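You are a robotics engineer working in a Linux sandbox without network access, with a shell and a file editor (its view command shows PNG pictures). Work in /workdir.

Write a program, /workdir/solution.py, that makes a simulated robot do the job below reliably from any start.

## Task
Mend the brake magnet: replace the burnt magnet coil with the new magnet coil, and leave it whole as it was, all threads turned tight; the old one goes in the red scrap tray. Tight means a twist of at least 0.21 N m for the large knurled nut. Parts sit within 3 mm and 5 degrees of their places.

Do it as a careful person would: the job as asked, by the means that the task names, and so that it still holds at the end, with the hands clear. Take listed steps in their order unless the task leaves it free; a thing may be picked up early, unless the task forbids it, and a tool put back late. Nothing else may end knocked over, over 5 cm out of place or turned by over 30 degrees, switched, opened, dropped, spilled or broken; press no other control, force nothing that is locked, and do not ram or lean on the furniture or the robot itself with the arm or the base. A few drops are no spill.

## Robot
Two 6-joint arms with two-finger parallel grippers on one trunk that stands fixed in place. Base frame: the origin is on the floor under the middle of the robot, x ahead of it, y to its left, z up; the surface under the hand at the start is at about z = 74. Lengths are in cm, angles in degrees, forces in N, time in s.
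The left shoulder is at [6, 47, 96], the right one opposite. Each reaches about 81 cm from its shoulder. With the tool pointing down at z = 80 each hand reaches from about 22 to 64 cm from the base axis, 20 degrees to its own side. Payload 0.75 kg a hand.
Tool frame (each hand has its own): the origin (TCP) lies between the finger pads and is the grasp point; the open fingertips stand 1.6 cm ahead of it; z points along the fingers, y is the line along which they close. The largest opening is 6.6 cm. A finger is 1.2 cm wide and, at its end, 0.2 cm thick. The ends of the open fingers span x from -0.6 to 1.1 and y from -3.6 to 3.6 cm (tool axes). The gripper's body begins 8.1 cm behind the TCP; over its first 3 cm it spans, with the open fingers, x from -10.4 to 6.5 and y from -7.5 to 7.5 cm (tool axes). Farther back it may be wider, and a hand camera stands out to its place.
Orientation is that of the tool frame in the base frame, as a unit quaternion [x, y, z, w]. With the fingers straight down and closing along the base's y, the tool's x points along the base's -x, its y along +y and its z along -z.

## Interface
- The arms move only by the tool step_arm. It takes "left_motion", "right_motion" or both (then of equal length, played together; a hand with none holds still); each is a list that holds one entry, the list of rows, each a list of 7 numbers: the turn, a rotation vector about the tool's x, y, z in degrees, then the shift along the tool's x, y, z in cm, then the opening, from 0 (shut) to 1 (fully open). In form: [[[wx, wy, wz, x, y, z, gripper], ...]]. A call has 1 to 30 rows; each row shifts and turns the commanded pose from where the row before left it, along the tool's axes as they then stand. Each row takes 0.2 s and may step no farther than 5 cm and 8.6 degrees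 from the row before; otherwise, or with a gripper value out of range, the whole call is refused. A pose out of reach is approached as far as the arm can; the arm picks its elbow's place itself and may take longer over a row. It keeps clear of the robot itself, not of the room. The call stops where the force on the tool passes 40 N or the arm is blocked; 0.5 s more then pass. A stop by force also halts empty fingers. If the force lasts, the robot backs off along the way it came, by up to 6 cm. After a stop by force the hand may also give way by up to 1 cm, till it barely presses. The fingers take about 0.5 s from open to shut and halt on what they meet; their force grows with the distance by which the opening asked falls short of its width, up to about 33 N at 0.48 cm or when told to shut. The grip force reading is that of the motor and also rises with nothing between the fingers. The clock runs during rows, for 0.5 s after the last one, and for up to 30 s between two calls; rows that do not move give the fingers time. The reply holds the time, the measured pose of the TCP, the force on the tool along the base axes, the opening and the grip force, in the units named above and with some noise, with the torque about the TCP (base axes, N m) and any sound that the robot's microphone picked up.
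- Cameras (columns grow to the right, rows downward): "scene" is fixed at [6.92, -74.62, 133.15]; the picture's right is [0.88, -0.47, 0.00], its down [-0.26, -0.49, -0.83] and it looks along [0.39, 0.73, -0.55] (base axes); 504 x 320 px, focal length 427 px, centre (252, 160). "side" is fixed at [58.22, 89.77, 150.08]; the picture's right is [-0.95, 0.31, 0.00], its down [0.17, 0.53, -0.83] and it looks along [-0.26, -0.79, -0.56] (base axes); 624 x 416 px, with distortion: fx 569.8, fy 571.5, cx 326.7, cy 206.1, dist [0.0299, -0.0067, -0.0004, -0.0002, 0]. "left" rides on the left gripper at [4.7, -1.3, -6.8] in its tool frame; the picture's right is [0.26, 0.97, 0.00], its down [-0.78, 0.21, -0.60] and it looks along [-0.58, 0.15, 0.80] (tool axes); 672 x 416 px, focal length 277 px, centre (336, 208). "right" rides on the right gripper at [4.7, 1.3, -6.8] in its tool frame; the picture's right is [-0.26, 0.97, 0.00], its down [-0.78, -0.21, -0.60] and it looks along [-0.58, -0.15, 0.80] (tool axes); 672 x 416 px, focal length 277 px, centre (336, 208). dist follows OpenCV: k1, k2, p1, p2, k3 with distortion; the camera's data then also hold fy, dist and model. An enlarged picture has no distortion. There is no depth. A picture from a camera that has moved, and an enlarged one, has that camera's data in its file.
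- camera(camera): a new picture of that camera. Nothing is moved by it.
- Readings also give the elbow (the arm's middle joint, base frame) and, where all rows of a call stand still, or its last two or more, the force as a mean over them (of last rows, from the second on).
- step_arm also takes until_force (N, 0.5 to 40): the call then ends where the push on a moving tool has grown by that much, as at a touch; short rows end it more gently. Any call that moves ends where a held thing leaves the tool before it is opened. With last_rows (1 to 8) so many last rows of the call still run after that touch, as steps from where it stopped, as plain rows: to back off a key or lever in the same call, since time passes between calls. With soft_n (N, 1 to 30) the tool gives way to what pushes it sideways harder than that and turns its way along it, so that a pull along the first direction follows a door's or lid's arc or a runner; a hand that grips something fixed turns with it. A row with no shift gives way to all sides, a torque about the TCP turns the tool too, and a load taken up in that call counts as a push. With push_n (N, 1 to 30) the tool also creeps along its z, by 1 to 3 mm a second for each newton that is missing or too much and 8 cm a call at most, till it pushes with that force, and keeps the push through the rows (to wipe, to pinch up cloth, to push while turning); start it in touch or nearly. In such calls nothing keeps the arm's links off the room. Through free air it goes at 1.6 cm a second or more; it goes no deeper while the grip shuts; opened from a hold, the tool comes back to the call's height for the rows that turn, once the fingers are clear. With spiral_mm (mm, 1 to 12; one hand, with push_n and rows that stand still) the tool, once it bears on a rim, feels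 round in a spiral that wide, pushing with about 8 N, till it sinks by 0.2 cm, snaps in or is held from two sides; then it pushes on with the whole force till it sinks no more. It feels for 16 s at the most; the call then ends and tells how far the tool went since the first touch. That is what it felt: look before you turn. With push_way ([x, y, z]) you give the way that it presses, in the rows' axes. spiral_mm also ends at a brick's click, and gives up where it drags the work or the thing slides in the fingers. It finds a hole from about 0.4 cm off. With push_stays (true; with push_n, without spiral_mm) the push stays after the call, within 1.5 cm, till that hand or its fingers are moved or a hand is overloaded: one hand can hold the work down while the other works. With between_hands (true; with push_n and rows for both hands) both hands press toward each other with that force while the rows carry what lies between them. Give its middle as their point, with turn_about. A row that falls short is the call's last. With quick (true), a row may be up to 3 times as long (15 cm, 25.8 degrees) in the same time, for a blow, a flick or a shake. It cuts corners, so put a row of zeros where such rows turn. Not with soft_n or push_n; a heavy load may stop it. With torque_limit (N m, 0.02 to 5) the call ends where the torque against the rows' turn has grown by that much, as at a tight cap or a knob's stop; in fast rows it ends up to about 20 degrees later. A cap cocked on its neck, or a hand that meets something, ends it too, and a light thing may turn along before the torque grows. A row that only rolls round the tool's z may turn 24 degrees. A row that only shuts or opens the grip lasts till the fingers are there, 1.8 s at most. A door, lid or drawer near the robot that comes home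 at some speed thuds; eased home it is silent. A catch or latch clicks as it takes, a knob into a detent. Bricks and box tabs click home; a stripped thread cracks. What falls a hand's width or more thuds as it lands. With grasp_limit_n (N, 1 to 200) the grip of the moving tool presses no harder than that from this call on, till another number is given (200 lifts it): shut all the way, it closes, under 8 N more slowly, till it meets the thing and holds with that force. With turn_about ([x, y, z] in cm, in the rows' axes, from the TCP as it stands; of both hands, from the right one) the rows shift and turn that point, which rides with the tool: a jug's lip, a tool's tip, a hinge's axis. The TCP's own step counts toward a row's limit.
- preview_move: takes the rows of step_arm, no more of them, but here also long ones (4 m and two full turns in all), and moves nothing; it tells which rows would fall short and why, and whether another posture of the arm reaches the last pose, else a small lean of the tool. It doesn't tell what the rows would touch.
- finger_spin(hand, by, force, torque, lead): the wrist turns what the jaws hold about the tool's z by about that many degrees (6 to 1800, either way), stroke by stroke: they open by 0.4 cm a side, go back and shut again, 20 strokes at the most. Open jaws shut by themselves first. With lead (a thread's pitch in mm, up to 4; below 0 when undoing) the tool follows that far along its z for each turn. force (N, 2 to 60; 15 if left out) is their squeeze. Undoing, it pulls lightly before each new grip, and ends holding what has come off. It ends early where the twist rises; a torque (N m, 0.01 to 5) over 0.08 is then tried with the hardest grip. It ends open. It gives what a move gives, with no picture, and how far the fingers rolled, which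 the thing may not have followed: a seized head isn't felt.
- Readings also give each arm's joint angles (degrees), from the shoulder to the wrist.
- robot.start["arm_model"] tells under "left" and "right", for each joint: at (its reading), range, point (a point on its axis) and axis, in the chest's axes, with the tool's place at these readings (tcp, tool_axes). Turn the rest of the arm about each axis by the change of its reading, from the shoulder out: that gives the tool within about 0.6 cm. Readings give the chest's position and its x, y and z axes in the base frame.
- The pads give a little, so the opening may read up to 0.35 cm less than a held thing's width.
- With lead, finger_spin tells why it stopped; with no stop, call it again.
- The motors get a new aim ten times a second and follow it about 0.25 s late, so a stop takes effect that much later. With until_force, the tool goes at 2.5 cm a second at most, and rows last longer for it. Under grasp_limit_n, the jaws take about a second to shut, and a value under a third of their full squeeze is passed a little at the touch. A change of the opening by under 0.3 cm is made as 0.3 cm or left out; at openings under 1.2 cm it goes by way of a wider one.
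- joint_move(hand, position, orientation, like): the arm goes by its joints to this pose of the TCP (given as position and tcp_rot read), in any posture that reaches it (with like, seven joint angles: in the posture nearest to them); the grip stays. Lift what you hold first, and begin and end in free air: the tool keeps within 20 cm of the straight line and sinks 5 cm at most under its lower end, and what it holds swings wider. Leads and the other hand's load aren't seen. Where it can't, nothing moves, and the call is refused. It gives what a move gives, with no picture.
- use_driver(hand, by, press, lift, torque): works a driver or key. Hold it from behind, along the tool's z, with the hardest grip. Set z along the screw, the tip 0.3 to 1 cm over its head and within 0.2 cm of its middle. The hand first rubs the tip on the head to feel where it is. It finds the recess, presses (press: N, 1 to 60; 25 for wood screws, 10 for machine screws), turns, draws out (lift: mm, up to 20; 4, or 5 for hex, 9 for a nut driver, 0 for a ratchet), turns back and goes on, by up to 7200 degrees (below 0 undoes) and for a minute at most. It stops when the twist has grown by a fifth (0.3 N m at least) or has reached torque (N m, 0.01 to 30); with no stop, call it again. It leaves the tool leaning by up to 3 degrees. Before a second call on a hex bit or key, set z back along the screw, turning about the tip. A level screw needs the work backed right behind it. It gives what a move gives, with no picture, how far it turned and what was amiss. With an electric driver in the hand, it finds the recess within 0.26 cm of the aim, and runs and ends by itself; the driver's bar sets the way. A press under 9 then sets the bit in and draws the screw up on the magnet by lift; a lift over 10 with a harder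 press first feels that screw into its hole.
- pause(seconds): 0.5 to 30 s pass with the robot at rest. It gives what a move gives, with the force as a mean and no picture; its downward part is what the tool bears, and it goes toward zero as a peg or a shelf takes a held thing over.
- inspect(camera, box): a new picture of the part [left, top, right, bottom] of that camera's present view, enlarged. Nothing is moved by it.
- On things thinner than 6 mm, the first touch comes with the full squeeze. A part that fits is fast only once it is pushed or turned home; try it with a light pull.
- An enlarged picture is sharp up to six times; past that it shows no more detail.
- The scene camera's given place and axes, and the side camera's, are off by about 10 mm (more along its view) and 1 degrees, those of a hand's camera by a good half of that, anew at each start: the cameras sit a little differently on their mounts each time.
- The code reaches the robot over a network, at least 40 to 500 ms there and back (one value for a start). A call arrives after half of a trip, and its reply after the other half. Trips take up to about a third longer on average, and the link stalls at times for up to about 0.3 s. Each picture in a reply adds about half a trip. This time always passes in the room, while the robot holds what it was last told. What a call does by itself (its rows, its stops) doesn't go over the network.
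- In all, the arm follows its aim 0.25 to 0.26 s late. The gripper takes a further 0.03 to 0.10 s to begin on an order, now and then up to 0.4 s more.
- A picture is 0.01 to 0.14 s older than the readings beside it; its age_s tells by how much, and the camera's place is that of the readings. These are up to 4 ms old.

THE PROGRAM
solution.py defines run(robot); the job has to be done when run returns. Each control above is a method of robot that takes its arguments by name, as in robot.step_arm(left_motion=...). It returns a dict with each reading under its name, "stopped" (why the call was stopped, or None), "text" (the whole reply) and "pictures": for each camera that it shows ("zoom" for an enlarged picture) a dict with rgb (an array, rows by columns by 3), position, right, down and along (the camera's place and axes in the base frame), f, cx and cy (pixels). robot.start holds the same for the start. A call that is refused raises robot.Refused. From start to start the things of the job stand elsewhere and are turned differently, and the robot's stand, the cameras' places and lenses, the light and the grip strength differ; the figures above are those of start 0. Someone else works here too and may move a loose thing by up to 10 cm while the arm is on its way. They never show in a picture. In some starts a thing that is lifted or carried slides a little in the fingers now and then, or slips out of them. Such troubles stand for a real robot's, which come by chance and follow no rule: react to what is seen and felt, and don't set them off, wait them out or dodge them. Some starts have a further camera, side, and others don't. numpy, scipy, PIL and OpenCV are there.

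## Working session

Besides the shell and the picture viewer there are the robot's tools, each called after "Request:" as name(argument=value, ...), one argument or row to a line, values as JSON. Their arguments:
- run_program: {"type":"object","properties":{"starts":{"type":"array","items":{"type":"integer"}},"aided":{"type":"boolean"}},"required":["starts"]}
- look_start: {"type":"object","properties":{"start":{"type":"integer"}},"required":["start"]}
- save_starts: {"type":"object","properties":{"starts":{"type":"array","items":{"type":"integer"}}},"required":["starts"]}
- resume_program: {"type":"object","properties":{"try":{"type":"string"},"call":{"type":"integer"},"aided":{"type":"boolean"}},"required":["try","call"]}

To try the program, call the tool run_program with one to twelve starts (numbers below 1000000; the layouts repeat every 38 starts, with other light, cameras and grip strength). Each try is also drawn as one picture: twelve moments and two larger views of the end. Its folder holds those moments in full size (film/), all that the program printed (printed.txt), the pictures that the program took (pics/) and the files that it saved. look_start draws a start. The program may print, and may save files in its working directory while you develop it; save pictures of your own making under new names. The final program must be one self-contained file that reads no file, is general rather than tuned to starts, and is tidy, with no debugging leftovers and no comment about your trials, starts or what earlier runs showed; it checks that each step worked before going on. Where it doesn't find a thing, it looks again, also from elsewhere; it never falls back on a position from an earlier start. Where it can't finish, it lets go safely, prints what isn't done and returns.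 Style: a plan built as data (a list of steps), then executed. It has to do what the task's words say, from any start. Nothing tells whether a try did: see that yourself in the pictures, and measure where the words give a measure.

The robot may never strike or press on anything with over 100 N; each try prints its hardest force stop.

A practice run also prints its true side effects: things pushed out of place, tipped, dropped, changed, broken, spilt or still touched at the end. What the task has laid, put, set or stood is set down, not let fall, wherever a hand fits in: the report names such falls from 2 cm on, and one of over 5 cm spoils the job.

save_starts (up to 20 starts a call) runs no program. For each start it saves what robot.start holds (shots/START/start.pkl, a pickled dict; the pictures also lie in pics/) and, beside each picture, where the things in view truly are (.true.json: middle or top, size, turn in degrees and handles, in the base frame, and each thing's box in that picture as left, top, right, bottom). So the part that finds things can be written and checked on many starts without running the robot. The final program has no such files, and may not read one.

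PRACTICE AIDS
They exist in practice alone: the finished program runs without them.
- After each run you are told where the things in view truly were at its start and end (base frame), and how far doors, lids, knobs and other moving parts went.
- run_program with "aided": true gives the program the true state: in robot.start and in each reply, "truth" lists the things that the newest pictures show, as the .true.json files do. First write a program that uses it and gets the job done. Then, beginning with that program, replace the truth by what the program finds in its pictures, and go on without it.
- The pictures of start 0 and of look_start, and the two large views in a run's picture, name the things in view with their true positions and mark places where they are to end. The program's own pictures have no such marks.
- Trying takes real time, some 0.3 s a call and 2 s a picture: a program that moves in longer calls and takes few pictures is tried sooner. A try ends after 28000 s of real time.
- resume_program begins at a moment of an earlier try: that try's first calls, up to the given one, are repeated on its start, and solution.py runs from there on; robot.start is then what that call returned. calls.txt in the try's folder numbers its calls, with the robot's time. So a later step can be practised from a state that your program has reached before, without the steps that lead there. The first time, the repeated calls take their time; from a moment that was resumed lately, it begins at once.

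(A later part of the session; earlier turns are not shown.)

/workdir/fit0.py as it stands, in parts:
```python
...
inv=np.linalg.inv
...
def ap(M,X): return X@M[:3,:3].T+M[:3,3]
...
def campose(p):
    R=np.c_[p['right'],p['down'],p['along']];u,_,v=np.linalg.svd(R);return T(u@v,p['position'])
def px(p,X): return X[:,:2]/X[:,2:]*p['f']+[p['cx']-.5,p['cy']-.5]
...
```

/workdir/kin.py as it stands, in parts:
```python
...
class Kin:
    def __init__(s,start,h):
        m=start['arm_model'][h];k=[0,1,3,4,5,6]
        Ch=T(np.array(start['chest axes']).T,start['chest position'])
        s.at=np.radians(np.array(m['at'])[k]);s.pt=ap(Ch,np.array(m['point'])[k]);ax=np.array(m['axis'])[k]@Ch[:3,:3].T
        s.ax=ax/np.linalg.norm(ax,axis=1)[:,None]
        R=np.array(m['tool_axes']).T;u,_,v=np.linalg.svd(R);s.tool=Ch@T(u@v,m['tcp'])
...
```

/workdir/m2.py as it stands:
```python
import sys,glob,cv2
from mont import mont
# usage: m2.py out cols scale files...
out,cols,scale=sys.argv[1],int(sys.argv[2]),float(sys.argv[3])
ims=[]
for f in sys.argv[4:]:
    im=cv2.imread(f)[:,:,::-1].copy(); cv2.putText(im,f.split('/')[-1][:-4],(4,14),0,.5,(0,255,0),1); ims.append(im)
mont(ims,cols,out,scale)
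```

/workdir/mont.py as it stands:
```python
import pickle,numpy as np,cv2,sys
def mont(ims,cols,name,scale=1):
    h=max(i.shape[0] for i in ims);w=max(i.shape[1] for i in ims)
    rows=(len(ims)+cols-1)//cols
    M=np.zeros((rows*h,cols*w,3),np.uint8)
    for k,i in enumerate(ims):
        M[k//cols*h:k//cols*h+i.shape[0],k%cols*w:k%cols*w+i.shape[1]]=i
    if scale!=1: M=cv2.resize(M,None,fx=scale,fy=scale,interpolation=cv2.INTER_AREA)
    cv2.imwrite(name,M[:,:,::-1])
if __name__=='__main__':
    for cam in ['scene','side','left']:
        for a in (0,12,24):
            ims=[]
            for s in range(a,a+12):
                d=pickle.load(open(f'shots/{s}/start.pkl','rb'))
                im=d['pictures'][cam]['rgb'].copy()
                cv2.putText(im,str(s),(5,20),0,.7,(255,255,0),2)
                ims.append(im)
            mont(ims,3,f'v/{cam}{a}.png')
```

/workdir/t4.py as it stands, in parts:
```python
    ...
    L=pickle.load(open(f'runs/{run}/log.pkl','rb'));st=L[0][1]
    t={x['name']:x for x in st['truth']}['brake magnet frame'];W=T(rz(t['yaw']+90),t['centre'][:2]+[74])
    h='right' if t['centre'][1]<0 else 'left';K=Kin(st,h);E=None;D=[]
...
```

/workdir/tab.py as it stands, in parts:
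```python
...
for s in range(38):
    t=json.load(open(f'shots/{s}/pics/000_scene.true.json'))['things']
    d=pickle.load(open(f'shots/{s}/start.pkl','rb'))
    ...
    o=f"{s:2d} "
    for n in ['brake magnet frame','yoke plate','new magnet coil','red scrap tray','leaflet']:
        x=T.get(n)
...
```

View /workdir/v/a.png

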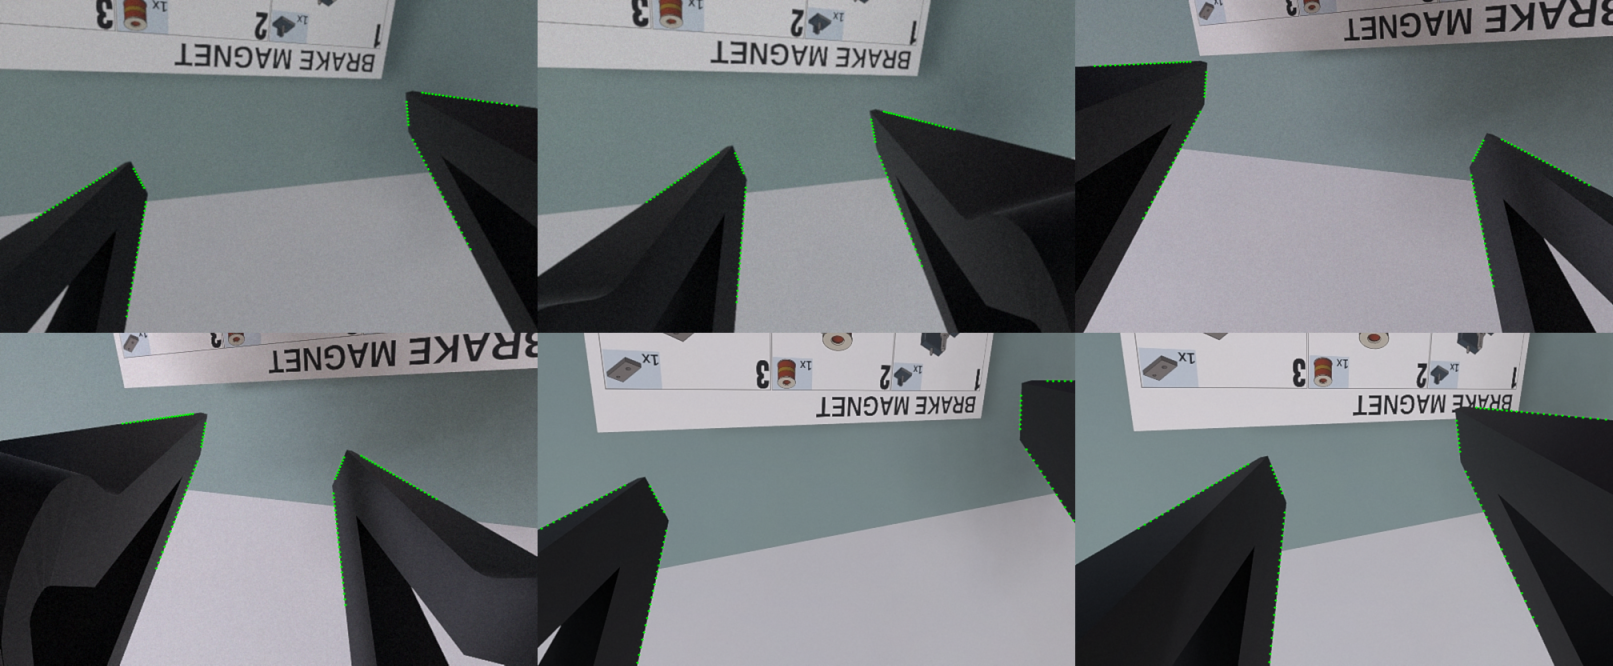

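```bash
cd /workdir
cat > t7.py <<'E'
from kin import *
import pickle,json
from mont import mont
xs=np.arange(80,15,-.5);ys=np.arange(60,-60,-.5);Xg,Yg=np.meshgrid(xs,ys,indexing='ij');P=np.c_[Xg.ravel(),Yg.ravel(),Xg.ravel()*0+74]
ims=[]
for s in range(38):
    d=pickle.load(open(f'shots/{s}/start.pkl','rb'));free=np.zeros(len(P))
    for c in ('scene','side'):
        p=d['pictures'][c];X=ap(inv(campose(p)),P);u=px(p,X).round().astype(int);h,w=p['rgb'].shape[:2]
        ok=(X[:,2]>0)&(u[:,0]>=0)&(u[:,0]<w)&(u[:,1]>=0)&(u[:,1]<h)
        im=cv2.blur(p['rgb'],(3,3)).astype(float);b=(im[...,2]>1.35*im[...,0])&(im[...,2]>1.15*im[...,1])&(im[...,2]>45)
        free[ok]=np.maximum(free[ok],np.where(b[u[ok,1],u[ok,0]],1,.3))
    im=np.repeat((free.reshape(Xg.shape)*200).astype(np.uint8)[...,None],3,2).copy()
    f=lambda x,y:(int((60-y)*2),int((80-x)*2))
    for y in (47,-47): cv2.circle(im,f(6,y),118,(0,120,255),1)
    t=json.load(open(f'shots/{s}/pics/000_scene.true.json'))['things']
    for x in t:
        if x['name'] in('brake magnet frame','new magnet coil','red scrap tray','leaflet'):
            cv2.polylines(im,[cv2.boxPoints((f(*x['centre'][:2]),(x['size'][1]*2,x['size'][0]*2),-x['yaw'])).astype(np.int32)],True,(255,0,0),1)
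    F=free.reshape(Xg.shape)==1;col=F.sum(1)>30
    print(s,xs[col].min(),xs[col].max(),end=' | ')
    cv2.putText(im,str(s),(2,12),0,.45,(0,255,0),1);ims.append(im)
mont(ims,6,'v/a.png',1.2)
E
python3 t7.py
```

```text
0 21.5 77.5 | 1 19.5 76.5 | 2 20.5 73.5 | 3 16.0 74.0 | 4 30.0 80.0 | 5 28.0 80.0 | 6 24.0 80.0 | 7 25.5 80.0 | 8 23.5 78.5 | 9 15.5 76.0 | 10 22.5 70.5 | 11 30.5 80.0 | 12 20.0 80.0 | 13 24.0 79.0 | 14 18.0 69.5 | 15 20.5 74.5 | 16 21.0 67.0 | 17 26.5 80.0 | 18 20.5 74.5 | 19 22.0 70.5 | 20 26.5 80.0 | 21 24.5 77.0 | 22 21.5 74.5 | 23 27.5 80.0 | 24 31.0 80.0 | 25 24.5 80.0 | 26 18.5 75.5 | 27 30.0 80.0 | 28 31.0 80.0 | 29 25.0 79.5 | 30 30.5 80.0 | 31 18.0 67.5 | 32 23.0 75.0 | 33 19.0 74.0 | 34 25.5 80.0 | 35 32.0 80.0 | 36 24.5 80.0 | 37 32.0 80.0 | 
```

View /workdir/v/a.png

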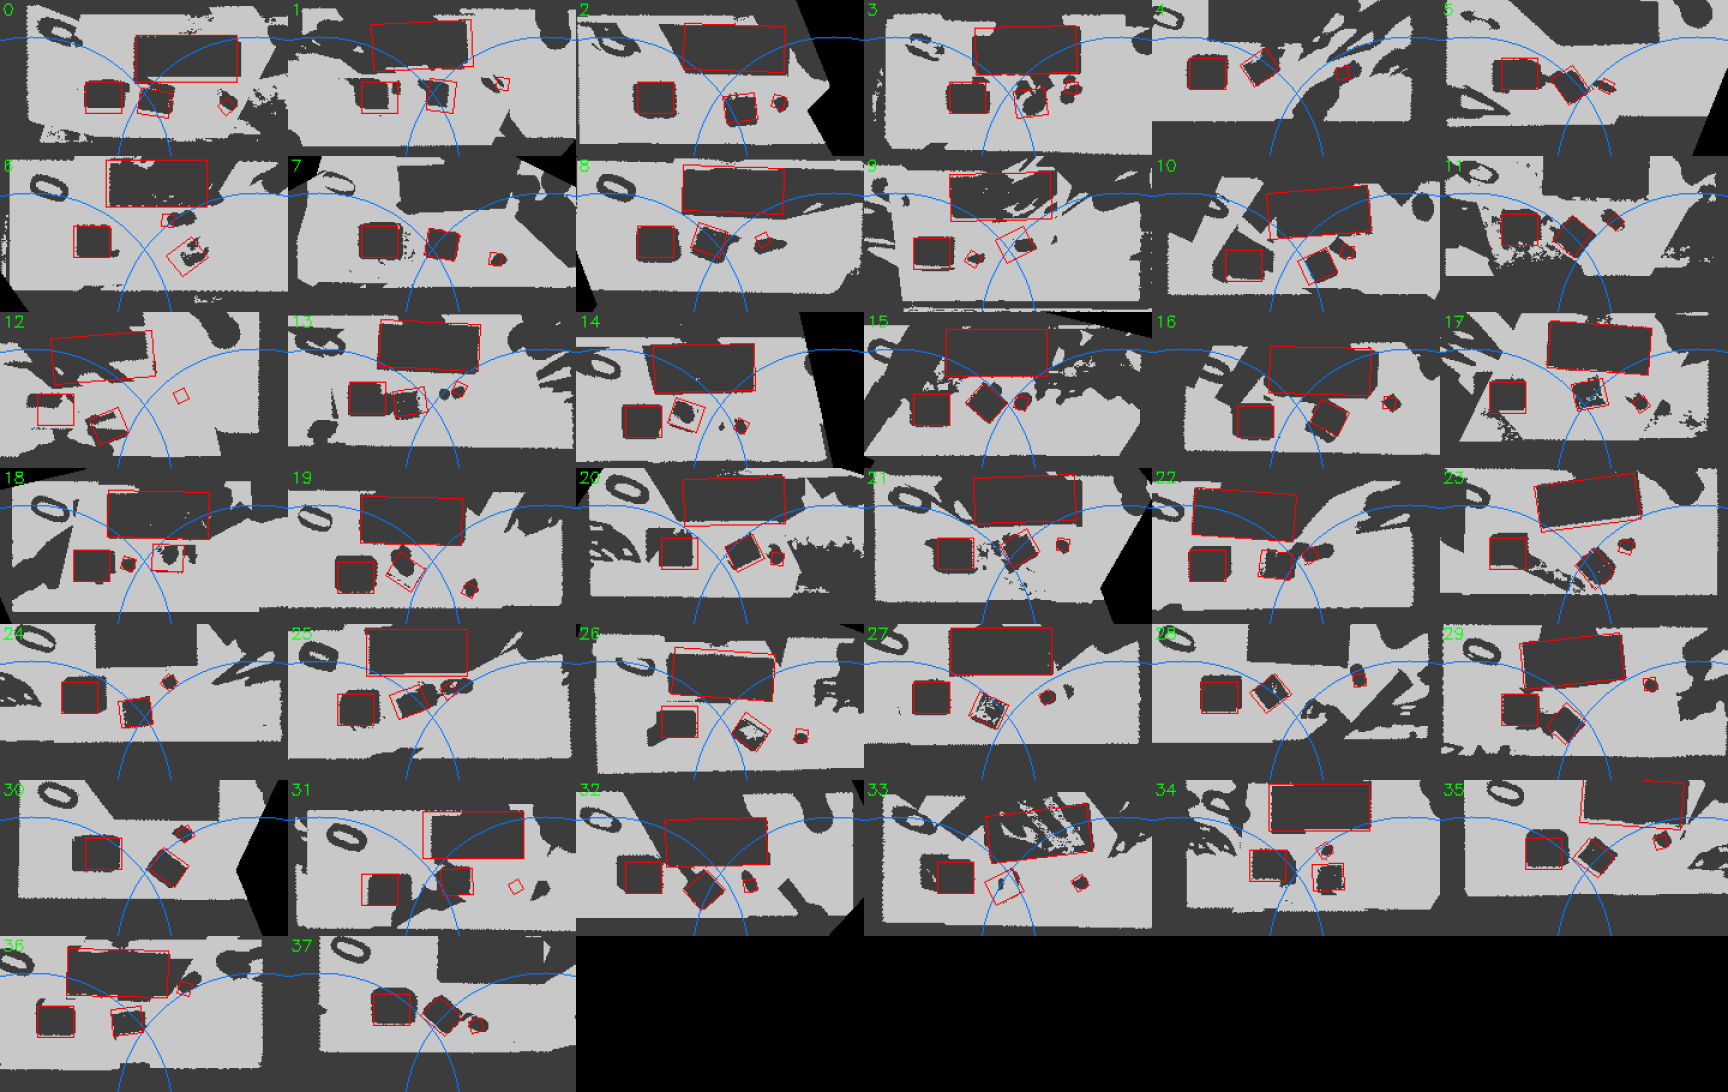

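```bash
mkdir -p /workdir/src; cd /workdir; cat > src/a_base.py <<'E'
"""Mend the brake magnet: nut off, yoke plate off, coils swapped, plate and nut back on.

The arm's readings are a few degrees off, so every grasp and every fit is steered by the hand
camera: edge models of the parts are fitted to its pictures, which also calibrates the arm.
Lengths are in cm and angles in radians unless a name or a call says degrees.
"""
import cv2
import numpy as np
from numpy.linalg import inv, norm
from scipy import ndimage
from scipy.spatial.transform import Rotation

DEG = np.pi / 180
BENCH_Z = 74.0
FULL_OPENING = 6.6
TIP = 1.6  # the fingertips stand this far ahead of the TCP


class Trouble(Exception):
    """A step could not be done, or its check failed."""


# ---------------------------------------------------------------- geometry

def pose(position=(0, 0, 0), turn=(0, 0, 0)):
    """A 4 x 4 pose from a position and a rotation vector or matrix."""
    m = np.eye(4)
    turn = np.array(turn, float)
    m[:3, :3] = turn if turn.ndim == 2 else cv2.Rodrigues(turn)[0]
    m[:3, 3] = position
    return m


def upright(x, y, z, yaw=0.0):
    return pose((x, y, z), (0, 0, yaw))


def lifted(m, height):
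    return pose((0, 0, height)) @ m


def axes_pose(position, columns):
    u, _, v = np.linalg.svd(np.array(columns, float).T)
    return pose(position, u @ v)


def moved(m, points):
    return np.asarray(points, float) @ m[:3, :3].T + m[:3, 3]


def turn_of(m):
    return Rotation.from_matrix(m[:3, :3]).as_rotvec()


def yaw_of(m):
    return np.arctan2(m[1, 0], m[0, 0])


def tilt_of(m):
    return np.arccos(np.clip(m[2, 2], -1, 1))


def wrap(angle):
    return (angle + np.pi) % (2 * np.pi) - np.pi


def heading(angle):
    return np.array([np.cos(angle), np.sin(angle)])


def tool_pose(position, yaw, lean=0.0):
    """Fingers down, closing across the heading yaw, and leaning out along it."""
    return upright(*position, yaw) @ pose(turn=(0, np.pi - lean, 0))


E
cat > src/b_parts.py <<'E'
# ---------------------------------------------------------------- shapes of the parts

class Box:
    def __init__(self, x, y, z):
        self.low, self.high = np.array([x, y, z], float).T

    def outline(self, eye):
        for k in range(3):
            for i in (self.low, self.high):
                for j in (self.low, self.high):
                    a = np.roll([self.low[k], i[(k + 1) % 3], j[(k + 2) % 3]], k)
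                    yield line(a, a + np.eye(3)[k] * (self.high - self.low))

    def span(self, start, way):
        """Where rays enter and leave the body."""
        a, b = (self.low + 0.02 - start) / way, (self.high - 0.02 - start) / way
        return np.minimum(a, b).max(1), np.maximum(a, b).min(1)


class Cylinder:
    def __init__(self, radius, z, x=0.0):
        self.radius, self.z, self.centre = radius, z, np.array([x, 0.0])

    def outline(self, eye):
        for z in self.z:
            yield circle(self.centre, self.radius, z)
        away = eye[:2] - self.centre
        if norm(away) > self.radius:
            for side in (-1, 1):
                angle = np.arctan2(away[1], away[0]) + side * np.arccos(self.radius / norm(away))
                foot = self.centre + self.radius * heading(angle)
                yield line([*foot, self.z[0]], [*foot, self.z[1]])

    def span(self, start, way):
        off = start[:, :2] - self.centre
        a, b = (way[:, :2] ** 2).sum(1), (off * way[:, :2]).sum(1)
        root = np.sqrt(b * b - a * ((off ** 2).sum(1) - (self.radius - 0.02) ** 2))
        ends = (np.add(self.z, (0.02, -0.02))[:, None] - start[:, 2]) / way[:, 2]
        return np.maximum((-b - root) / a, ends.min(0)), np.minimum((root - b) / a, ends.max(0))


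class Marks:
    """Edges that hide nothing, such as the rim of a bore."""

    def __init__(self, *curves):
        self.curves = curves

    def outline(self, eye):
        return self.curves

    def span(self, start, way):
        return np.ones(len(start)), np.zeros(len(start))


def line(a, b, spacing=0.2):
    """Points along an edge, each with the edge's direction."""
    a, way = np.array(a, float), np.subtract(b, a)
    count = max(1, round(norm(way) / spacing))
    points = a + np.outer(np.arange(count) + 0.5, way / count)
    return np.c_[points, np.tile(way / norm(way), (count, 1))]


def circle(centre, radius, z):
    count = int(20 + 16 * radius)
    c, s = heading(np.arange(count) * 2 * np.pi / count)
    return np.c_[centre[0] + radius * c, centre[1] + radius * s, z + 0 * c, -s, c, 0 * c]


def rim(radius, z, x=0.0):
    return Marks(circle((x, 0), radius, z))


def finger_edges(opening):
    """The outlines of both fingertips in the tool frame."""
    edges = (((-0.17, 0.01, 1.45), (-1.19, 0.30, -1.4)), ((0.90, 0.29, 1.38), (1.34, 1.25, -0.8)),
             ((0.0, 0.0, TIP), (0.73, 0.0, TIP)))
    return [Marks(*(line(*(np.add(ends, (0, opening / 2, 0)) * (1, side, 1)), spacing=0.1)
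                    for ends in edges for side in (-1, 1)))]


FINGER_HULL = np.array([(-0.2, -0.08, 1.7), (0.95, -0.08, 1.7), (0.95, 0.3, 1.7), (1.6, 1.6, -1.4),
                        (2.4, 3.2, -3.0), (2.4, 0.4, -3.0), (-2.3, 0.5, -4.4), (0.0, 9.0, -3.0)])

# Each part has its origin on the stud's axis, at its underside; x points to the dowel pin.
STUD_TOP, DOWEL_X = 9.5, 4.15
COIL_SEAT, PLATE_SEAT, NUT_SEAT = 2.2, 7.38, 8.41
FRAME = [Box((-5.5, 5.5), (-6.47, 6.47), (0, COIL_SEAT)),
         Box((3.45, 4.85), (-2.25, 2.25), (COIL_SEAT, 7.35))]
COIL = [Cylinder(2.56, (0, 0.3)), Cylinder(2.42, (0.3, 4.72)), Cylinder(2.56, (4.72, 5.02))]
PLATE = [Box((-2.19, 5.29), (-2, 2), (0, 1.03))]
NUT = [Cylinder(0.94, (0, 0.87)), Cylinder(1.57, (0.87, 2.01)), rim(0.5, 2.01)]


E
cat > src/c_vision.py <<'E'
# ---------------------------------------------------------------- fitting shapes to a picture

class Picture:
    """A pinhole picture. Poses of things are given in its camera's frame."""

    def __init__(self, data):
        self.rgb, self.f = np.asarray(data["rgb"]), data["f"]
        self.centre = np.array([data["cx"], data["cy"]]) - 0.5
        self.size = np.array(self.rgb.shape[1::-1])
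        self.camera = axes_pose(data["position"], [data[k] for k in ("right", "down", "along")])
        self.covered = np.zeros(self.rgb.shape[:2], np.uint8)
        self.log = cv2.GaussianBlur(np.log(self.rgb.astype(np.float32) + 25), (0, 0), 0.9)
        self.edge_maps = {}

    def project(self, points):
        return points[..., :2] / np.maximum(points[..., 2:], 0.3) * self.f + self.centre

    def ray(self, pixel):
        return np.r_[(np.asarray(pixel) - self.centre) / self.f, 1.0]

    def shows(self, pixels, margin=4):
        inside = ((pixels > margin) & (pixels < self.size - 1 - margin)).all(-1)
        column, row = np.clip(pixels, 0, self.size - 1).astype(int).T
        return inside & (self.covered[row, column] == 0)

    def cover(self, points):
        hull = cv2.convexHull(self.project(points).round().astype(np.int32))
        cv2.fillConvexPoly(self.covered, hull, 1)

    def edge_map(self, blur):
        """For eight directions, how surely an edge that faces that way passes each pixel."""
        if not self.edge_maps:
            gx, gy = (weighted(cv2.Sobel(self.log, -1, i, 1 - i, scale=1 / 8)) for i in (1, 0))
            xx, xy, yy = (cv2.blur((a * b).sum(2), (3, 3)) for a, b in ((gx, gx), (gx, gy), (gy, gy)))
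            maps = []
            for c, s in heading(np.arange(8) * np.pi / 8).T.tolist():
                across = np.sqrt(np.maximum(c * c * xx + 2 * c * s * xy + s * s * yy, 0))
                along = np.sqrt(np.maximum(xx + yy - across ** 2, 0))
                excess = np.maximum(across - 2 * along, 0)
                maps.append(excess / (excess + 0.012))
            self.edge_maps[0] = np.array(maps)
        if blur not in self.edge_maps:
            self.edge_maps[blur] = np.array([cv2.GaussianBlur(m, (0, 0), blur) for m in self.edge_maps[0]])
        return self.edge_maps[blur]

    def nearest_edges(self, pixels, normals, reach):
        """Offset along each normal to the nearest clear edge, and how clear that edge is."""
        steps = np.arange(-reach - 1, reach + 2)
        profile = 0
        for shift in range(-2, 3):
            start = pixels + shift * normals[:, ::-1] * (-1, 1)
            grid = (start[:, None] + steps[:, None] * normals[:, None]).astype(np.float32)
            profile = profile + cv2.remap(self.log, grid, None, cv2.INTER_LINEAR,
                                          borderMode=cv2.BORDER_REPLICATE) / 5
        slope = norm(weighted((profile[:, 2:] - profile[:, :-2]) / 2), axis=2)
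        before, at, after = slope[:, :-2], slope[:, 1:-1], slope[:, 2:]
        steps = steps[2:-2]
        merit = ((at >= before) & (at > after)) * np.minimum(at, 0.05) * np.exp(-1.4 * (steps / reach) ** 2)
        best = np.arange(len(pixels)), merit.argmax(1)
        fine = (before - after)[best] / np.minimum(2 * (before - 2 * at + after)[best], -1e-9)
        clarity = (merit[best] > 0) * np.clip((at[best] - 0.007) / 0.02, 0, 1)
        return steps[best[1]] + np.clip(fine, -0.5, 0.5), clarity


def weighted(gradient):
    """Colour steps count for more than steps in brightness, which shadows make too."""
    return gradient - 0.42 * gradient.mean(-1, keepdims=True)


def visible_edges(picture, place, bodies, others=()):
    """Edge points in view: (points, pixels, normals).

    bodies are (shapes, pose) in the frame that place takes to the camera's; others are
    (shapes, pose) in the camera's frame and only hide things.
    """
    edges = []
    for shapes, at in bodies:
        eye = inv(place @ at)[:3, 3]
        own = np.vstack([curve for shape in shapes for curve in shape.outline(eye)])
        edges.append(np.c_[moved(at, own[:, :3]), own[:, 3:] @ at[:3, :3].T])
    points, ways = np.hsplit(np.vstack(edges), 2)
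    seen = moved(place, points)
    pixels = picture.project(seen)
    along = picture.project(moved(place, points + 0.01 * ways)) - pixels
    length = norm(along, axis=1)
    keep = (seen[:, 2] > 1) & picture.shows(pixels) & (length * seen[:, 2] > 0.003 * picture.f)
    with np.errstate(all="ignore"):
        for shapes, at in [(shapes, place @ at) for shapes, at in bodies] + list(others):
            start = moved(inv(at), seen)
            for shape in shapes:
                enter, leave = shape.span(start, inv(at)[:3, 3] - start)
                keep &= ~((enter < leave) & (leave > 0) & (enter < 1))
    return points[keep], pixels[keep], along[keep, ::-1] * (-1, 1) / length[keep, None]


class Fit:
    """Fits the pose place(x) of some bodies to a picture, x being normal with a given spread."""

    def __init__(self, picture, place, covariance, bodies, others=()):
        self.picture, self.place, self.bodies, self.others = picture, place, bodies, others
        self.root = np.linalg.cholesky(covariance)
        self.count = len(covariance)
        self.x, self.covariance, self.match, self.points = np.zeros(self.count), covariance, 0.0, 0

    def linearise(self, z):
        points, pixels, normals = visible_edges(self.picture, self.place(self.root @ z), self.bodies, self.others)
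        nudged = [self.picture.project(moved(self.place(self.root @ (z + step)), points))
                  for step in 1e-3 * np.eye(self.count)]
        return pixels, normals, np.stack([(p - pixels) / 1e-3 for p in nudged], -1)

    def guesses(self):
        """Rough fits, the best first, from an annealed random search: (score, z)."""
        pixels, normals, motion = self.linearise(np.zeros(self.count))
        if len(pixels) < 20:
            return []
        pixels, normals, motion = (a[::len(pixels) // 150 + 1] for a in (pixels, normals, motion))
        facing = np.round(np.arctan2(normals[:, 1], normals[:, 0]) * 8 / np.pi).astype(int) % 8
        flat = motion.reshape(-1, self.count)
        random = np.random.default_rng(0)
        z = random.normal(size=(3000, self.count))
        for blur in (5, 5, 2.5, 2.5, 1, 1):
            at = np.clip(pixels + (z @ flat.T).reshape(len(z), -1, 2) + 0.5, 0, self.picture.size - 1).astype(int)
            score = self.picture.edge_map(blur)[facing, at[..., 1], at[..., 0]].mean(1) - 0.002 * (z * z).sum(1)
            order = np.argsort(-score)[:30]
            best = list(zip(score[order], z[order]))
            spread = np.linalg.cholesky(inv(flat.T @ flat / len(pixels) / blur ** 2 + 4 * np.eye(self.count)))
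            z = np.vstack([z[order], np.repeat(z[order], 30, 0) + random.normal(size=(900, self.count)) @ spread.T * 0.6])
        return best

    def refine(self, z):
        for reach in (6, 4, 3, 3):
            pixels, normals, motion = self.linearise(z)
            if len(pixels) < 20:
                return
            slope = np.einsum("nc,nck->nk", normals, motion)
            offset, clarity = self.picture.nearest_edges(pixels, normals, reach)
            step = np.zeros(self.count)
            for width in np.geomspace(reach / 2, 0.8, 5):
                weight = clarity / (1 + ((slope @ step - offset) / width) ** 2) ** 2 / 2
                information = slope.T @ (weight[:, None] * slope) + np.eye(self.count)
                step = np.linalg.solve(information, slope.T @ (weight * offset) - z)
            z = z + step
        match = np.mean(clarity * (abs(slope @ step - offset) < 0.9))
        if match > self.match:
            self.x, self.match, self.points = self.root @ z, match, len(pixels)
            self.covariance = self.root @ inv(information) @ self.root.T

    def solve(self):
        for _, z in self.guesses()[:30:15] + [(0, np.zeros(self.count))]:
            self.refine(z)
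        return self


E
cat > src/d_arm.py <<'E'
# ---------------------------------------------------------------- one arm with its camera

JOINTS = [0, 1, 3, 4, 5, 6]  # the third reading is not a joint of this arm
OFFSET_SPREAD = np.array([0.8, 0.7, 1.0, 2.5, 2.5, 2.5]) * DEG  # of true joint angles about the readings


class Arm:
    def __init__(self, robot, name):
        self.robot, self.name = robot, name
        start, model = robot.start, robot.start["arm_model"][name]
        chest = axes_pose(start["chest position"], start["chest axes"])
        self.zero = np.array(model["at"])[JOINTS] * DEG
        self.limits = np.array(model["range"])[JOINTS] * DEG
        self.pivots = moved(chest, np.array(model["point"])[JOINTS])
        axes = np.array(model["axis"])[JOINTS] @ chest[:3, :3].T
        self.axes = axes / norm(axes, axis=1, keepdims=True)
        self.zero_tool = chest @ axes_pose(model["tcp"], np.transpose(model["tool_axes"]))
        self.shoulder = self.pivots[1]
        self.side = side = np.sign(self.shoulder[1])
        self.drawn_mount = axes_pose((4.73, -1.265 * side, -6.8), [
            (0.256 * side, 0.967, 0), (-0.776, 0.206 * side, -0.5965), (-0.5765, 0.153 * side, 0.803)])
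        self.mount = self.drawn_mount  # the camera in the tool frame
        self.offsets, self.offsets_covariance = np.zeros(6), np.diag(OFFSET_SPREAD ** 2)
        # How far the command must lead each joint to drive it backward, and forward.
        self.lead = np.array([[-0.15, -1.2, -0.5, 0, 0, 0], [0.15, 0.0, 0.6, 0, 0, 0]]) * DEG
        self.grip = 1.0
        self.read(start)
        self.command = self.forward(self.joints)

    def forward(self, joints, with_jacobian=False):
        m, axes, pivots = np.eye(4), [], []
        for axis, pivot, angle in zip(self.axes, self.pivots, joints - self.zero):
            axes.append(m[:3, :3] @ axis)
            pivots.append(moved(m, pivot))
            turn = cv2.Rodrigues(axis * angle)[0]
            m = m @ pose(pivot - turn @ pivot, turn)
        m = m @ self.zero_tool
        if with_jacobian:
            return m, np.vstack([np.transpose(axes), np.cross(axes, m[:3, 3] - np.array(pivots)).T])
        return m

    def inverse(self, goal, joints):
        """The joint angles near the given ones that come nearest to the goal."""
        joints = np.array(joints)
        for _ in range(40):
            m, jacobian = self.forward(joints, True)
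            error = np.r_[turn_of(goal @ inv(m)), goal[:3, 3] - m[:3, 3]]
            jacobian[:3] *= 20
            error[:3] *= 20
            step = np.linalg.solve(jacobian.T @ jacobian + 0.05 * np.eye(6), jacobian.T @ error)
            joints += step * min(1, 0.3 / (abs(step).max() + 1e-12))
            joints[2] = max(joints[2], STRAIGHT_ELBOW)
            if abs(step).max() < 1e-5:
                break
        return joints

    def read(self, reply):
        self.reply = reply
        measured = pose(reply[self.name + "_position"], Rotation.from_quat(reply[self.name + "_tcp_rot"]).as_matrix())
        self.joints = self.inverse(measured, np.array(reply[self.name + "_joint angles"])[JOINTS] * DEG)
        self.opening = reply[self.name + "_gripper_width"]
        self.force = np.array(reply[self.name + "_force"])
        return reply

    @property
    def tool(self):
        """Where the tool truly is, as far as the pictures have told."""
        return self.forward(self.joints + self.offsets)

    def send(self, commands, pace=2.5, rest=0, **options):
        """Runs straight through the commanded poses, then holds still for some rows."""
        rows = []
        for goal in commands:
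            step = inv(self.command) @ goal
            turn, shift = turn_of(step), step[:3, 3]
            count = int(max(norm(shift) / pace, norm(turn) / (8 * DEG))) + 1
            for k in range(count):
                along = pose(turn=-turn * k / count)[:3, :3] @ shift / count
                rows.append([*(turn / count / DEG).tolist(), *along.tolist(), float(self.grip)])
            self.command = goal
        rows += [[0.0] * 6 + [float(self.grip)]] * rest
        for first in range(0, len(rows), 30):
            reply = self.read(self.robot.step_arm(**{self.name + "_motion": [rows[first:first + 30]]}, **options))
            if reply["stopped"]:
                self.command = self.forward(self.joints)
                return reply["stopped"]
        return None

    def go(self, *goals, learn=True, **options):
        """Moves through true poses, leading each joint by its friction toward the last one."""
        commands, wanted = [], self.joints
        for goal in goals:
            before, wanted = wanted, self.inverse(goal, wanted + self.offsets) - self.offsets
            way = np.sign(wanted - before) * (abs(wanted - before) > 0.03 * DEG)
            lead = np.where(way == 0, self.lead.mean(0), np.where(way > 0, self.lead[1], self.lead[0]))
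            ordered = wanted + lead
            ordered[2] = max(ordered[2], STRAIGHT_ELBOW)
            commands.append(self.forward(ordered))
        stopped = self.send(commands, **options)
        if learn and not stopped:
            surplus = np.clip(ordered - self.joints - lead, -0.5 * DEG, 0.5 * DEG)
            for row, sign in enumerate((-1, 1)):
                self.lead[row] += 0.7 * surplus * (way == sign)
        return stopped

    def settle(self, goal, within=0.06, point=(0, 0, TIP), tries=8):
        """Corrects until the given point of the tool is at its goal; returns the miss."""
        for attempt in range(tries + 1):
            miss = moved(self.tool, point) - moved(goal, point)
            near = norm(miss[:2]) < within and abs(miss[2]) < 2 * within
            if attempt == tries or near and norm(turn_of(goal @ inv(self.tool))) < 0.4 * DEG + within / 10:
                return miss
            self.go(goal, rest=1)

    def set_opening(self, width, **options):
        self.grip = min(1.0, width / FULL_OPENING)
        return self.send([], rest=3, **options)

    def look(self, around=None):
        """A picture from the hand; enlarged on the given points of the base frame, if any."""
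        if around is None:
            data = self.robot.camera(camera=self.name)["pictures"][self.name]
        else:
            whole = Picture(self.robot.start["pictures"][self.name])
            pixels = whole.project(moved(inv(self.tool @ self.mount), around))
            low, high = np.clip([pixels.min(0) - 12, pixels.max(0) + 12], 0, whole.size)
            half = np.clip(((high - low) / whole.size).max(), 0.3, 1) * whole.size / 2
            middle = np.clip((low + high) / 2, half, whole.size - half)
            box = np.r_[middle - half, middle + half].round().astype(int).tolist()
            data = self.robot.inspect(camera=self.name, box=box)["pictures"]["zoom"]
        picture = Picture(data)
        self.joints = self.inverse(picture.camera @ inv(self.drawn_mount), self.joints)
        for side in (-1, 1):
            picture.cover(moved(inv(self.mount), (FINGER_HULL + (0, self.opening / 2, 0)) * (1, side, 1)))
        return picture

    def find_mount(self, picture):
        """Finds how the camera sits on the hand from the outlines of the fingers."""
        picture.covered[:] = 0
        fingers, mount, best = [(finger_edges(self.opening), np.eye(4))], self.drawn_mount, None
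        spread = np.diag(np.r_[[0.45] * 3, [0.5 * DEG] * 3] ** 2)
        for ahead in (-1.2, -0.6, 0, 0.6, 1.2):
            def place(x, ahead=ahead):
                return inv(mount @ pose(x[:3] + (0, 0, ahead), x[3:]))
            fit = Fit(picture, place, spread, fingers).solve()
            if best is None or fit.match > best.match:
                best = fit
        self.mount = inv(best.place(best.x))
        return best.match

    def fit_standing(self, picture, bodies, at, spread, others=()):
        """A fit of bodies that stand upright near a pose, and of the arm's offsets with them."""
        def where(x):
            return pose((x[6], x[7], x[9])) @ at @ pose(turn=(0, 0, x[8]))

        def place(x):
            return inv(self.forward(joints + offsets + x[:6]) @ self.mount) @ where(x)

        joints, offsets = self.joints, self.offsets
        covariance = np.diag(np.r_[[0.06 * DEG] * 3, [0.15 * DEG] * 3, spread[0], spread[0], spread[1], 0.04] ** 2)
        covariance[:6, :6] += self.offsets_covariance
        fit = Fit(picture, place, covariance, bodies, others)
        fit.where = where
        return fit

    def adopt(self, fit):
        """Takes over the offsets that a fit found; returns the pose of its bodies."""
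        self.offsets, self.offsets_covariance = self.offsets + fit.x[:6], fit.covariance[:6, :6]
        return fit.where(fit.x)


STRAIGHT_ELBOW = 14 * DEG


E
cat > src/y_dev.py <<'E'
# ---------------------------------------------------------------- dev wrapper
import pickle as _pickle, traceback as _tb
np.set_printoptions(precision=2, suppress=True, linewidth=200, sign=' ')
class _Logger:
    def __init__(s, robot):
        s._r = robot; s.start = robot.start; s.Refused = robot.Refused; s.log = [('start', {}, robot.start)]; s.truth = {t['name']: t for t in robot.start.get('truth', [])}
    def __getattr__(s, name):
        def call(**k):
            try: r = getattr(s._r, name)(**k)
            except s.Refused as e:
                s.log.append((name, k, {'refused': str(e)})); print('   REFUSED', name, e); raise
            s.log.append((name, k, r)); s.truth.update({t['name']: t for t in r.get('truth', [])})
            extra = [l for l in r.get('text', '').split('\n') if not l.startswith(('time:', 'left_', 'right_', 'chest', 'left joints', 'right joints', 'taken')) and 'it has an f' not in l]
            if extra or r.get('stopped'): print(f'   [{len(s.log)-1} {name} t={r.get("time")}]', r.get('stopped'), extra)
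            return r
        return call
_run = run
def run(robot):
    lg = _Logger(robot)
    try: _run(lg)
    except Exception: print(_tb.format_exc())
    finally: _pickle.dump(lg.log, open('log.pkl', 'wb'))
E
cat > t8.py <<'E'
import pickle,time,types
exec(''.join(open(f'src/{f}.py').read() for f in ('a_base','b_parts','c_vision','d_arm')))
np.set_printoptions(precision=2,suppress=True,linewidth=200,sign=' ')
out=[]
for s in range(38):
    d=pickle.load(open(f'shots/{s}/start.pkl','rb'));r=types.SimpleNamespace(start=d)
    for h in ('left','right'):
        a=Arm(r,h);t=time.time();m=a.find_mount(Picture(d['pictures'][h]));e=inv(a.drawn_mount)@a.mount
        out.append(np.r_[m,e[:3,3],turn_of(e)/DEG])
        if m<.85 or s<3: print(s,h,out[-1],round(time.time()-t,2))
out=np.array(out);print(out.mean(0),out.std(0),abs(out).max(0))
E
python3 t8.py
```

```text
0 left [ 0.99  0.71 -0.34 -0.83  0.3   0.12 -0.63] 0.54
0 right [ 0.99 -0.2  -0.28 -0.94  0.12 -0.21 -0.02] 0.39
1 left [ 0.97 -0.18 -0.69 -1.29 -0.02  0.1  -0.11] 0.45
1 right [ 0.93  0.15 -0.1  -1.38  0.02  0.22  0.04] 0.41
2 left [ 1.    0.04 -0.8  -0.9   0.08  0.24 -0.38] 0.41
2 right [ 0.95 -0.11 -0.3   0.18  0.24 -0.1  -0.52] 0.42
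[ 0.98 -0.   -0.11 -0.15 -0.07  0.03 -0.03] [ 0.02  0.34  0.35  0.72  0.19  0.19  0.29] [ 1.    0.82  0.96  1.56  0.53  0.47  0.79]
```

```bash
cd /workdir; cat > build.sh <<'E'
#!/bin/bash
# build.sh exp.py  -> dev build with an experiment script ; build.sh dev ; build.sh final
cd /workdir
case "$1" in
 final) cat src/[a-h]_*.py > solution.py;;
 dev) cat src/[a-h]_*.py src/y_dev.py > solution.py;;
 *) cat src/[a-d]_*.py "$1" src/y_dev.py > solution.py;;
esac
python3 -m py_compile solution.py
E
chmod +x build.sh
cat > e1.py <<'E'
def tr(robot,*names):
    robot.camera(camera='scene')
    for n in names:
        t=robot.truth[n];print('     TRUE',n,t['centre'],t['yaw'],t['tilt'])
def run(robot):
    t=robot.truth['brake magnet frame'];W=upright(*t['centre'][:2],74,(t['yaw']+90)*DEG)
    arms={h:Arm(robot,h) for h in ('left','right')}
    a=min(arms.values(),key=lambda a:norm(a.shoulder[:2]-W[:2,3]));o=[x for x in arms.values() if x is not a][0]
    print(a.find_mount(Picture(robot.start['pictures'][a.name])))
    o.go(tool_pose((28,32*o.side,104),0))
    ALL=[(FRAME,pose()),(COIL,pose((0,0,COIL_SEAT))),(PLATE,pose((0,0,PLATE_SEAT))),(NUT,pose((0,0,NUT_SEAT)))]
    yaw=-a.side*30*DEG
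    corners=np.array([(x,y,z) for x in (-5.5,5.5) for y in (-6.5,6.5) for z in (0,2.2)]+[(0,0,10.4)])
    def see(W,spread,zoom=False,bodies=ALL):
        p=a.look(moved(W,corners) if zoom else None);f=a.fit_standing(p,bodies,W,spread).solve();W2=a.adopt(f)
        print('see',round(f.match,2),f.points,W2[:3,3],round(yaw_of(W2)/DEG,2),a.offsets/DEG,'tool',(inv(W2)@a.tool)[:3,3],turn_of(inv(tool_pose((0,0,0),0))@a.tool)/DEG);return W2
    a.go(tool_pose((*(W[:2,3]-2*heading(yaw)),100),yaw))
    a.go(tool_pose((*(W[:2,3]-2*heading(yaw)),93),yaw),rest=2)
    W=see(W,(1,4*DEG))
    a.go(tool_pose((*(W[:2,3]-1*heading(yaw)),89),yaw),rest=2)
    W=see(W,(.3,1*DEG),True)
    rng=np.random.default_rng(0)
    for k in range(8):
        g=tool_pose(np.r_[W[:2,3],88.5]+rng.normal(size=3)*(.3 if k<6 else 0),yaw);s=''
        for i in range(6):
            a.go(g,rest=1);m=moved(a.tool,(0,0,TIP))-moved(g,(0,0,TIP));s+=f' {norm(m[:2]):.2f}/{m[2]:.2f}'
        print(s,(a.lead/DEG).ravel())
    a.set_opening(4.6)
    W=see(W,(.1,.5*DEG),True)
    print(a.settle(tool_pose((*W[:2,3],84.5),yaw)))
    W=see(W,(.1,.5*DEG),True)
    print(a.settle(tool_pose((*W[:2,3],84.5),yaw)))
    print(a.reply['text'])
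    for k in range(3):
        r=a.read(robot.finger_spin(hand=a.name,by=-720,force=30,lead=-1.5));a.command=a.forward(a.joints)
        print('opening',a.opening,a.force,a.joints/DEG,(inv(W)@a.tool)[:3,3])
        tr(robot,'large knurled nut','brake magnet frame')
        W=see(W,(.2,2*DEG),True,ALL[:3])
        if a.opening<3.3: break
E
./build.sh e1.py
```

```text
(no output)
```

Request:
run_program(
  starts=[3],
  aided=true,
)

```text
start 3: the program ran to its end; ended at 140 s after 64 calls; force stops 0; side effects: none; picture: runs/007_start3/film.png
truly, at the start (base frame, cm): brake magnet frame middle [37.0, -9.5, 78.7], turned -83.0 degrees; new magnet coil middle [43.4, -26.6, 76.5], turned -94.0 degrees; yoke plate middle [38.5, -9.3, 81.8], turned -83.0 degrees; large knurled nut middle [37.0, -9.5, 83.4], turned -83.0 degrees; burnt magnet coil middle [37.0, -9.5, 78.7], turned -83.0 degrees; scrap top [39.5, 17.0, 74.4], turned -90.0 degrees; red scrap tray middle [39.5, 17.0, 75.5], turned -90.0 degrees; leaflet middle [58.8, -7.5, 87.3], turned -89.0 degrees
truly, at the end (base frame, cm): brake magnet frame middle [37.0, -9.5, 78.7], turned -83.0 degrees; new magnet coil middle [43.4, -26.6, 76.5], turned -94.0 degrees; yoke plate middle [38.5, -9.3, 81.8], turned -83.0 degrees; large knurled nut middle [37.0, -9.5, 83.6], turned 91.0 degrees; burnt magnet coil middle [37.0, -9.5, 78.7], turned -83.0 degrees; scrap top [39.5, 17.0, 74.4], turned -90.0 degrees; leaflet middle [58.8, -7.5, 87.3], turned -89.0 degrees; red scrap tray middle [39.5, 17.0, 75.5], turned -90.0 degrees
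  0.52  0.02 -0.15]
 0.05/-0.01 0.05/0.01 0.14/-0.03 0.11/-0.07 0.20/0.39 0.18/-0.14 [-0.25 -1.46 -0.17  0.3  -0.42 -0.19  0.06  0.03  0.82  0.61 -0.3  -0.22]
 0.18/0.10 0.07/-0.03 0.09/-0.13 0.06/-0.14 0.08/0.09 0.07/0.10 [-0.25 -1.47 -0.01  0.45 -0.47 -0.22  0.06 -0.01  0.85  0.68 -0.15 -0.18]
 0.09/-0.19 0.02/-0.05 0.10/0.08 0.07/0.07 0.09/-0.04 0.09/0.05 [-0.24 -1.67  0.22  0.49 -0.58 -0.31  0.05 -0.02  0.88  0.57 -0.21 -0.23]
 0.07/-0.07 0.05/-0.09 0.05/-0.09 0.08/-0.01 0.09/0.04 0.03/0.00 [-0.26 -1.5  -0.29  0.45 -0.26 -0.31  0.03  0.19  0.45  0.54  0.18 -0.15]
 0.06/-0.08 0.06/0.06 0.07/0.05 0.07/0.04 0.05/-0.04 0.01/-0.03 [-0.3  -1.48 -0.38  0.48 -0.29 -0.07 -0.05  0.23  0.45  0.5   0.25 -0.25]
 0.02/0.01 0.05/0.02 0.04/0.04 0.02/-0.00 0.02/0.02 0.15/0.03 [-0.28 -1.53 -0.3   0.51  0.02 -0.46 -0.05  0.18  0.61  0.57  0.13 -0.13]
 0.05/-0.04 0.13/-0.03 0.13/-0.01 0.06/0.01 0.06/0.01 0.07/0.03 [-0.28 -1.59 -0.27  0.53 -0.34 -0.47 -0.04  0.1   0.71  0.58 -0.17 -0.04]
see 0.76 575 [37.01 -9.47 73.99] 5.05 [ 0.1  -0.05 -0.11 -0.2  -0.7  -0.59] tool [-0.12 -0.1  14.62] [  0.11   0.05 -30.12]
[ 0.04 -0.04  0.07]
see 0.69 498 [37.02 -9.48 73.99] 5.03 [ 0.13 -0.05 -0.11 -0.22 -0.71 -0.59] tool [-0.08 -0.07 10.6 ] [ -0.04  -0.23 -29.9 ]
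[ 0. -0. -0.]
time: 66.1
left_position: [27.72, 32.3, 104.35]
left_tcp_rot: [-0.002, 1.0, -0.007, 0.005]
left_force: [0.8, -0.2, -0.2]
left_ft_torque: [-0.03, 0.01, 0.01]
left_gripper_width: 6.61
left_gripper_force: 0.1
left_joint angles: [33.8, -18.8, 0.0, 112.6, 0.4, 85.3, 33.9]
left_elbow: [2.71, 49.19, 126.29]
right_position: [36.85, -9.75, 84.42]
right_tcp_rot: [-0.251, 0.968, -0.003, -0.007]
right_force: [3.5, 4.4, -0.4]
right_ft_torque: [-0.01, -0.07, 0.0]
right_gripper_width: 4.59
right_gripper_force: 0.0
right_joint angles: [50.3, 34.0, 0.0, 82.0, 0.2, 64.9, 21.0]
right_elbow: [19.91, -30.31, 117.5]
right joints allow a turn about the tool's z of: [150.0, -190.0]
chest position: [-0.01, -0.01, 96.0]
chest axes: [[1.0, 0.0, 0.0], [0.0, 1.0, 0.0], [0.0, 0.0, 1.0]]
   [62 finger_spin t=139.8] the grip shut on nothing ['fingers rolled: -530.0', 'strokes: 4', 'stopped: the grip shut on nothing']
opening 0.0 [-2.7 -1.6  0. ] [ 49.81  33.42  79.33   1.54  68.87  31.69] [  0.14   0.17  12.29]
     TRUE large knurled nut [37.0, -9.5, 83.6] 91.0 0
     TRUE brake magnet frame [37.0, -9.5, 78.7] -83.0 0
see 0.79 388 [37.03 -9.46 73.99] 5.17 [ 0.13 -0.06 -0.1  -0.28 -0.75 -0.59] tool [  0.04   0.12  12.33] [ -0.59  -0.07 -18.34]
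```

```bash
cd /workdir; cat $(ls -d runs/* | tail -1)/printed.txt | cut -c1-600
```

```text
0.89769185
see 0.8 817 [37.01 -9.46 74.  ] 5.08 [ 0.07 -0.04 -0.09 -0.06 -0.87 -0.75] tool [-1.81 -0.91 18.86] [  0.01  -0.87 -30.76]
see 0.77 672 [37.01 -9.47 74.  ] 5.06 [ 0.12 -0.03 -0.09 -0.17 -0.78 -0.55] tool [-0.99 -0.42 15.09] [  0.29  -0.08 -30.03]
 0.21/0.06 0.08/-0.10 0.10/-0.04 0.29/0.17 0.06/0.01 0.26/-0.05 [-0.25 -1.24 -0.52  0.33 -0.14 -0.1   0.19  0.31  0.28  0.52  0.02 -0.15]
 0.05/-0.01 0.05/0.01 0.14/-0.03 0.11/-0.07 0.20/0.39 0.18/-0.14 [-0.25 -1.46 -0.17  0.3  -0.42 -0.19  0.06  0.03  0.82  0.61 -0.3  -0.22]
 0.18/0.10 0.07/-0.03 0.09/-0.13 0.06/-0.14 0.08/0.09 0.07/0.10 [-0.25 -1.47 -0.01  0.45 -0.47 -0.22  0.06 -0.01  0.85  0.68 -0.15 -0.18]
 0.09/-0.19 0.02/-0.05 0.10/0.08 0.07/0.07 0.09/-0.04 0.09/0.05 [-0.24 -1.67  0.22  0.49 -0.58 -0.31  0.05 -0.02  0.88  0.57 -0.21 -0.23]
 0.07/-0.07 0.05/-0.09 0.05/-0.09 0.08/-0.01 0.09/0.04 0.03/0.00 [-0.26 -1.5  -0.29  0.45 -0.26 -0.31  0.03  0.19  0.45  0.54  0.18 -0.15]
 0.06/-0.08 0.06/0.06 0.07/0.05 0.07/0.04 0.05/-0.04 0.01/-0.03 [-0.3  -1.48 -0.38  0.48 -0.29 -0.07 -0.05  0.23  0.45  0.5   0.25 -0.25]
 0.02/0.01 0.05/0.02 0.04/0.04 0.02/-0.00 0.02/0.02 0.15/0.03 [-0.28 -1.53 -0.3   0.51  0.02 -0.46 -0.05  0.18  0.61  0.57  0.13 -0.13]
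 0.05/-0.04 0.13/-0.03 0.13/-0.01 0.06/0.01 0.06/0.01 0.07/0.03 [-0.28 -1.59 -0.27  0.53 -0.34 -0.47 -0.04  0.1   0.71  0.58 -0.17 -0.04]
see 0.76 575 [37.01 -9.47 73.99] 5.05 [ 0.1  -0.05 -0.11 -0.2  -0.7  -0.59] tool [-0.12 -0.1  14.62] [  0.11   0.05 -30.12]
[ 0.04 -0.04  0.07]
see 0.69 498 [37.02 -9.48 73.99] 5.03 [ 0.13 -0.05 -0.11 -0.22 -0.71 -0.59] tool [-0.08 -0.07 10.6 ] [ -0.04  -0.23 -29.9 ]
[ 0. -0. -0.]
time: 66.1
left_position: [27.72, 32.3, 104.35]
left_tcp_rot: [-0.002, 1.0, -0.007, 0.005]
left_force: [0.8, -0.2, -0.2]
left_ft_torque: [-0.03, 0.01, 0.01]
left_gripper_width: 6.61
left_gripper_force: 0.1
left_joint angles: [33.8, -18.8, 0.0, 112.6, 0.4, 85.3, 33.9]
left_elbow: [2.71, 49.19, 126.29]
right_position: [36.85, -9.75, 84.42]
right_tcp_rot: [-0.251, 0.968, -0.003, -0.007]
right_force: [3.5, 4.4, -0.4]
right_ft_torque: [-0.01, -0.07, 0.0]
right_gripper_width: 4.59
right_gripper_force: 0.0
right_joint angles: [50.3, 34.0, 0.0, 82.0, 0.2, 64.9, 21.0]
right_elbow: [19.91, -30.31, 117.5]
right joints allow a turn about the tool's z of: [150.0, -190.0]
chest position: [-0.01, -0.01, 96.0]
chest axes: [[1.0, 0.0, 0.0], [0.0, 1.0, 0.0], [0.0, 0.0, 1.0]]
   [62 finger_spin t=139.8] the grip shut on nothing ['fingers rolled: -530.0', 'strokes: 4', 'stopped: the grip shut on nothing']
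opening 0.0 [-2.7 -1.6  0. ] [ 49.81  33.42  79.33   1.54  68.87  31.69] [  0.14   0.17  12.29]
     TRUE large knurled nut [37.0, -9.5, 83.6] 91.0 0
     TRUE brake magnet frame [37.0, -9.5, 78.7] -83.0 0
see 0.79 388 [37.03 -9.46 73.99] 5.17 [ 0.13 -0.06 -0.1  -0.28 -0.75 -0.59] tool [  0.04   0.12  12.33] [ -0.59  -0.07 -18.34]
```

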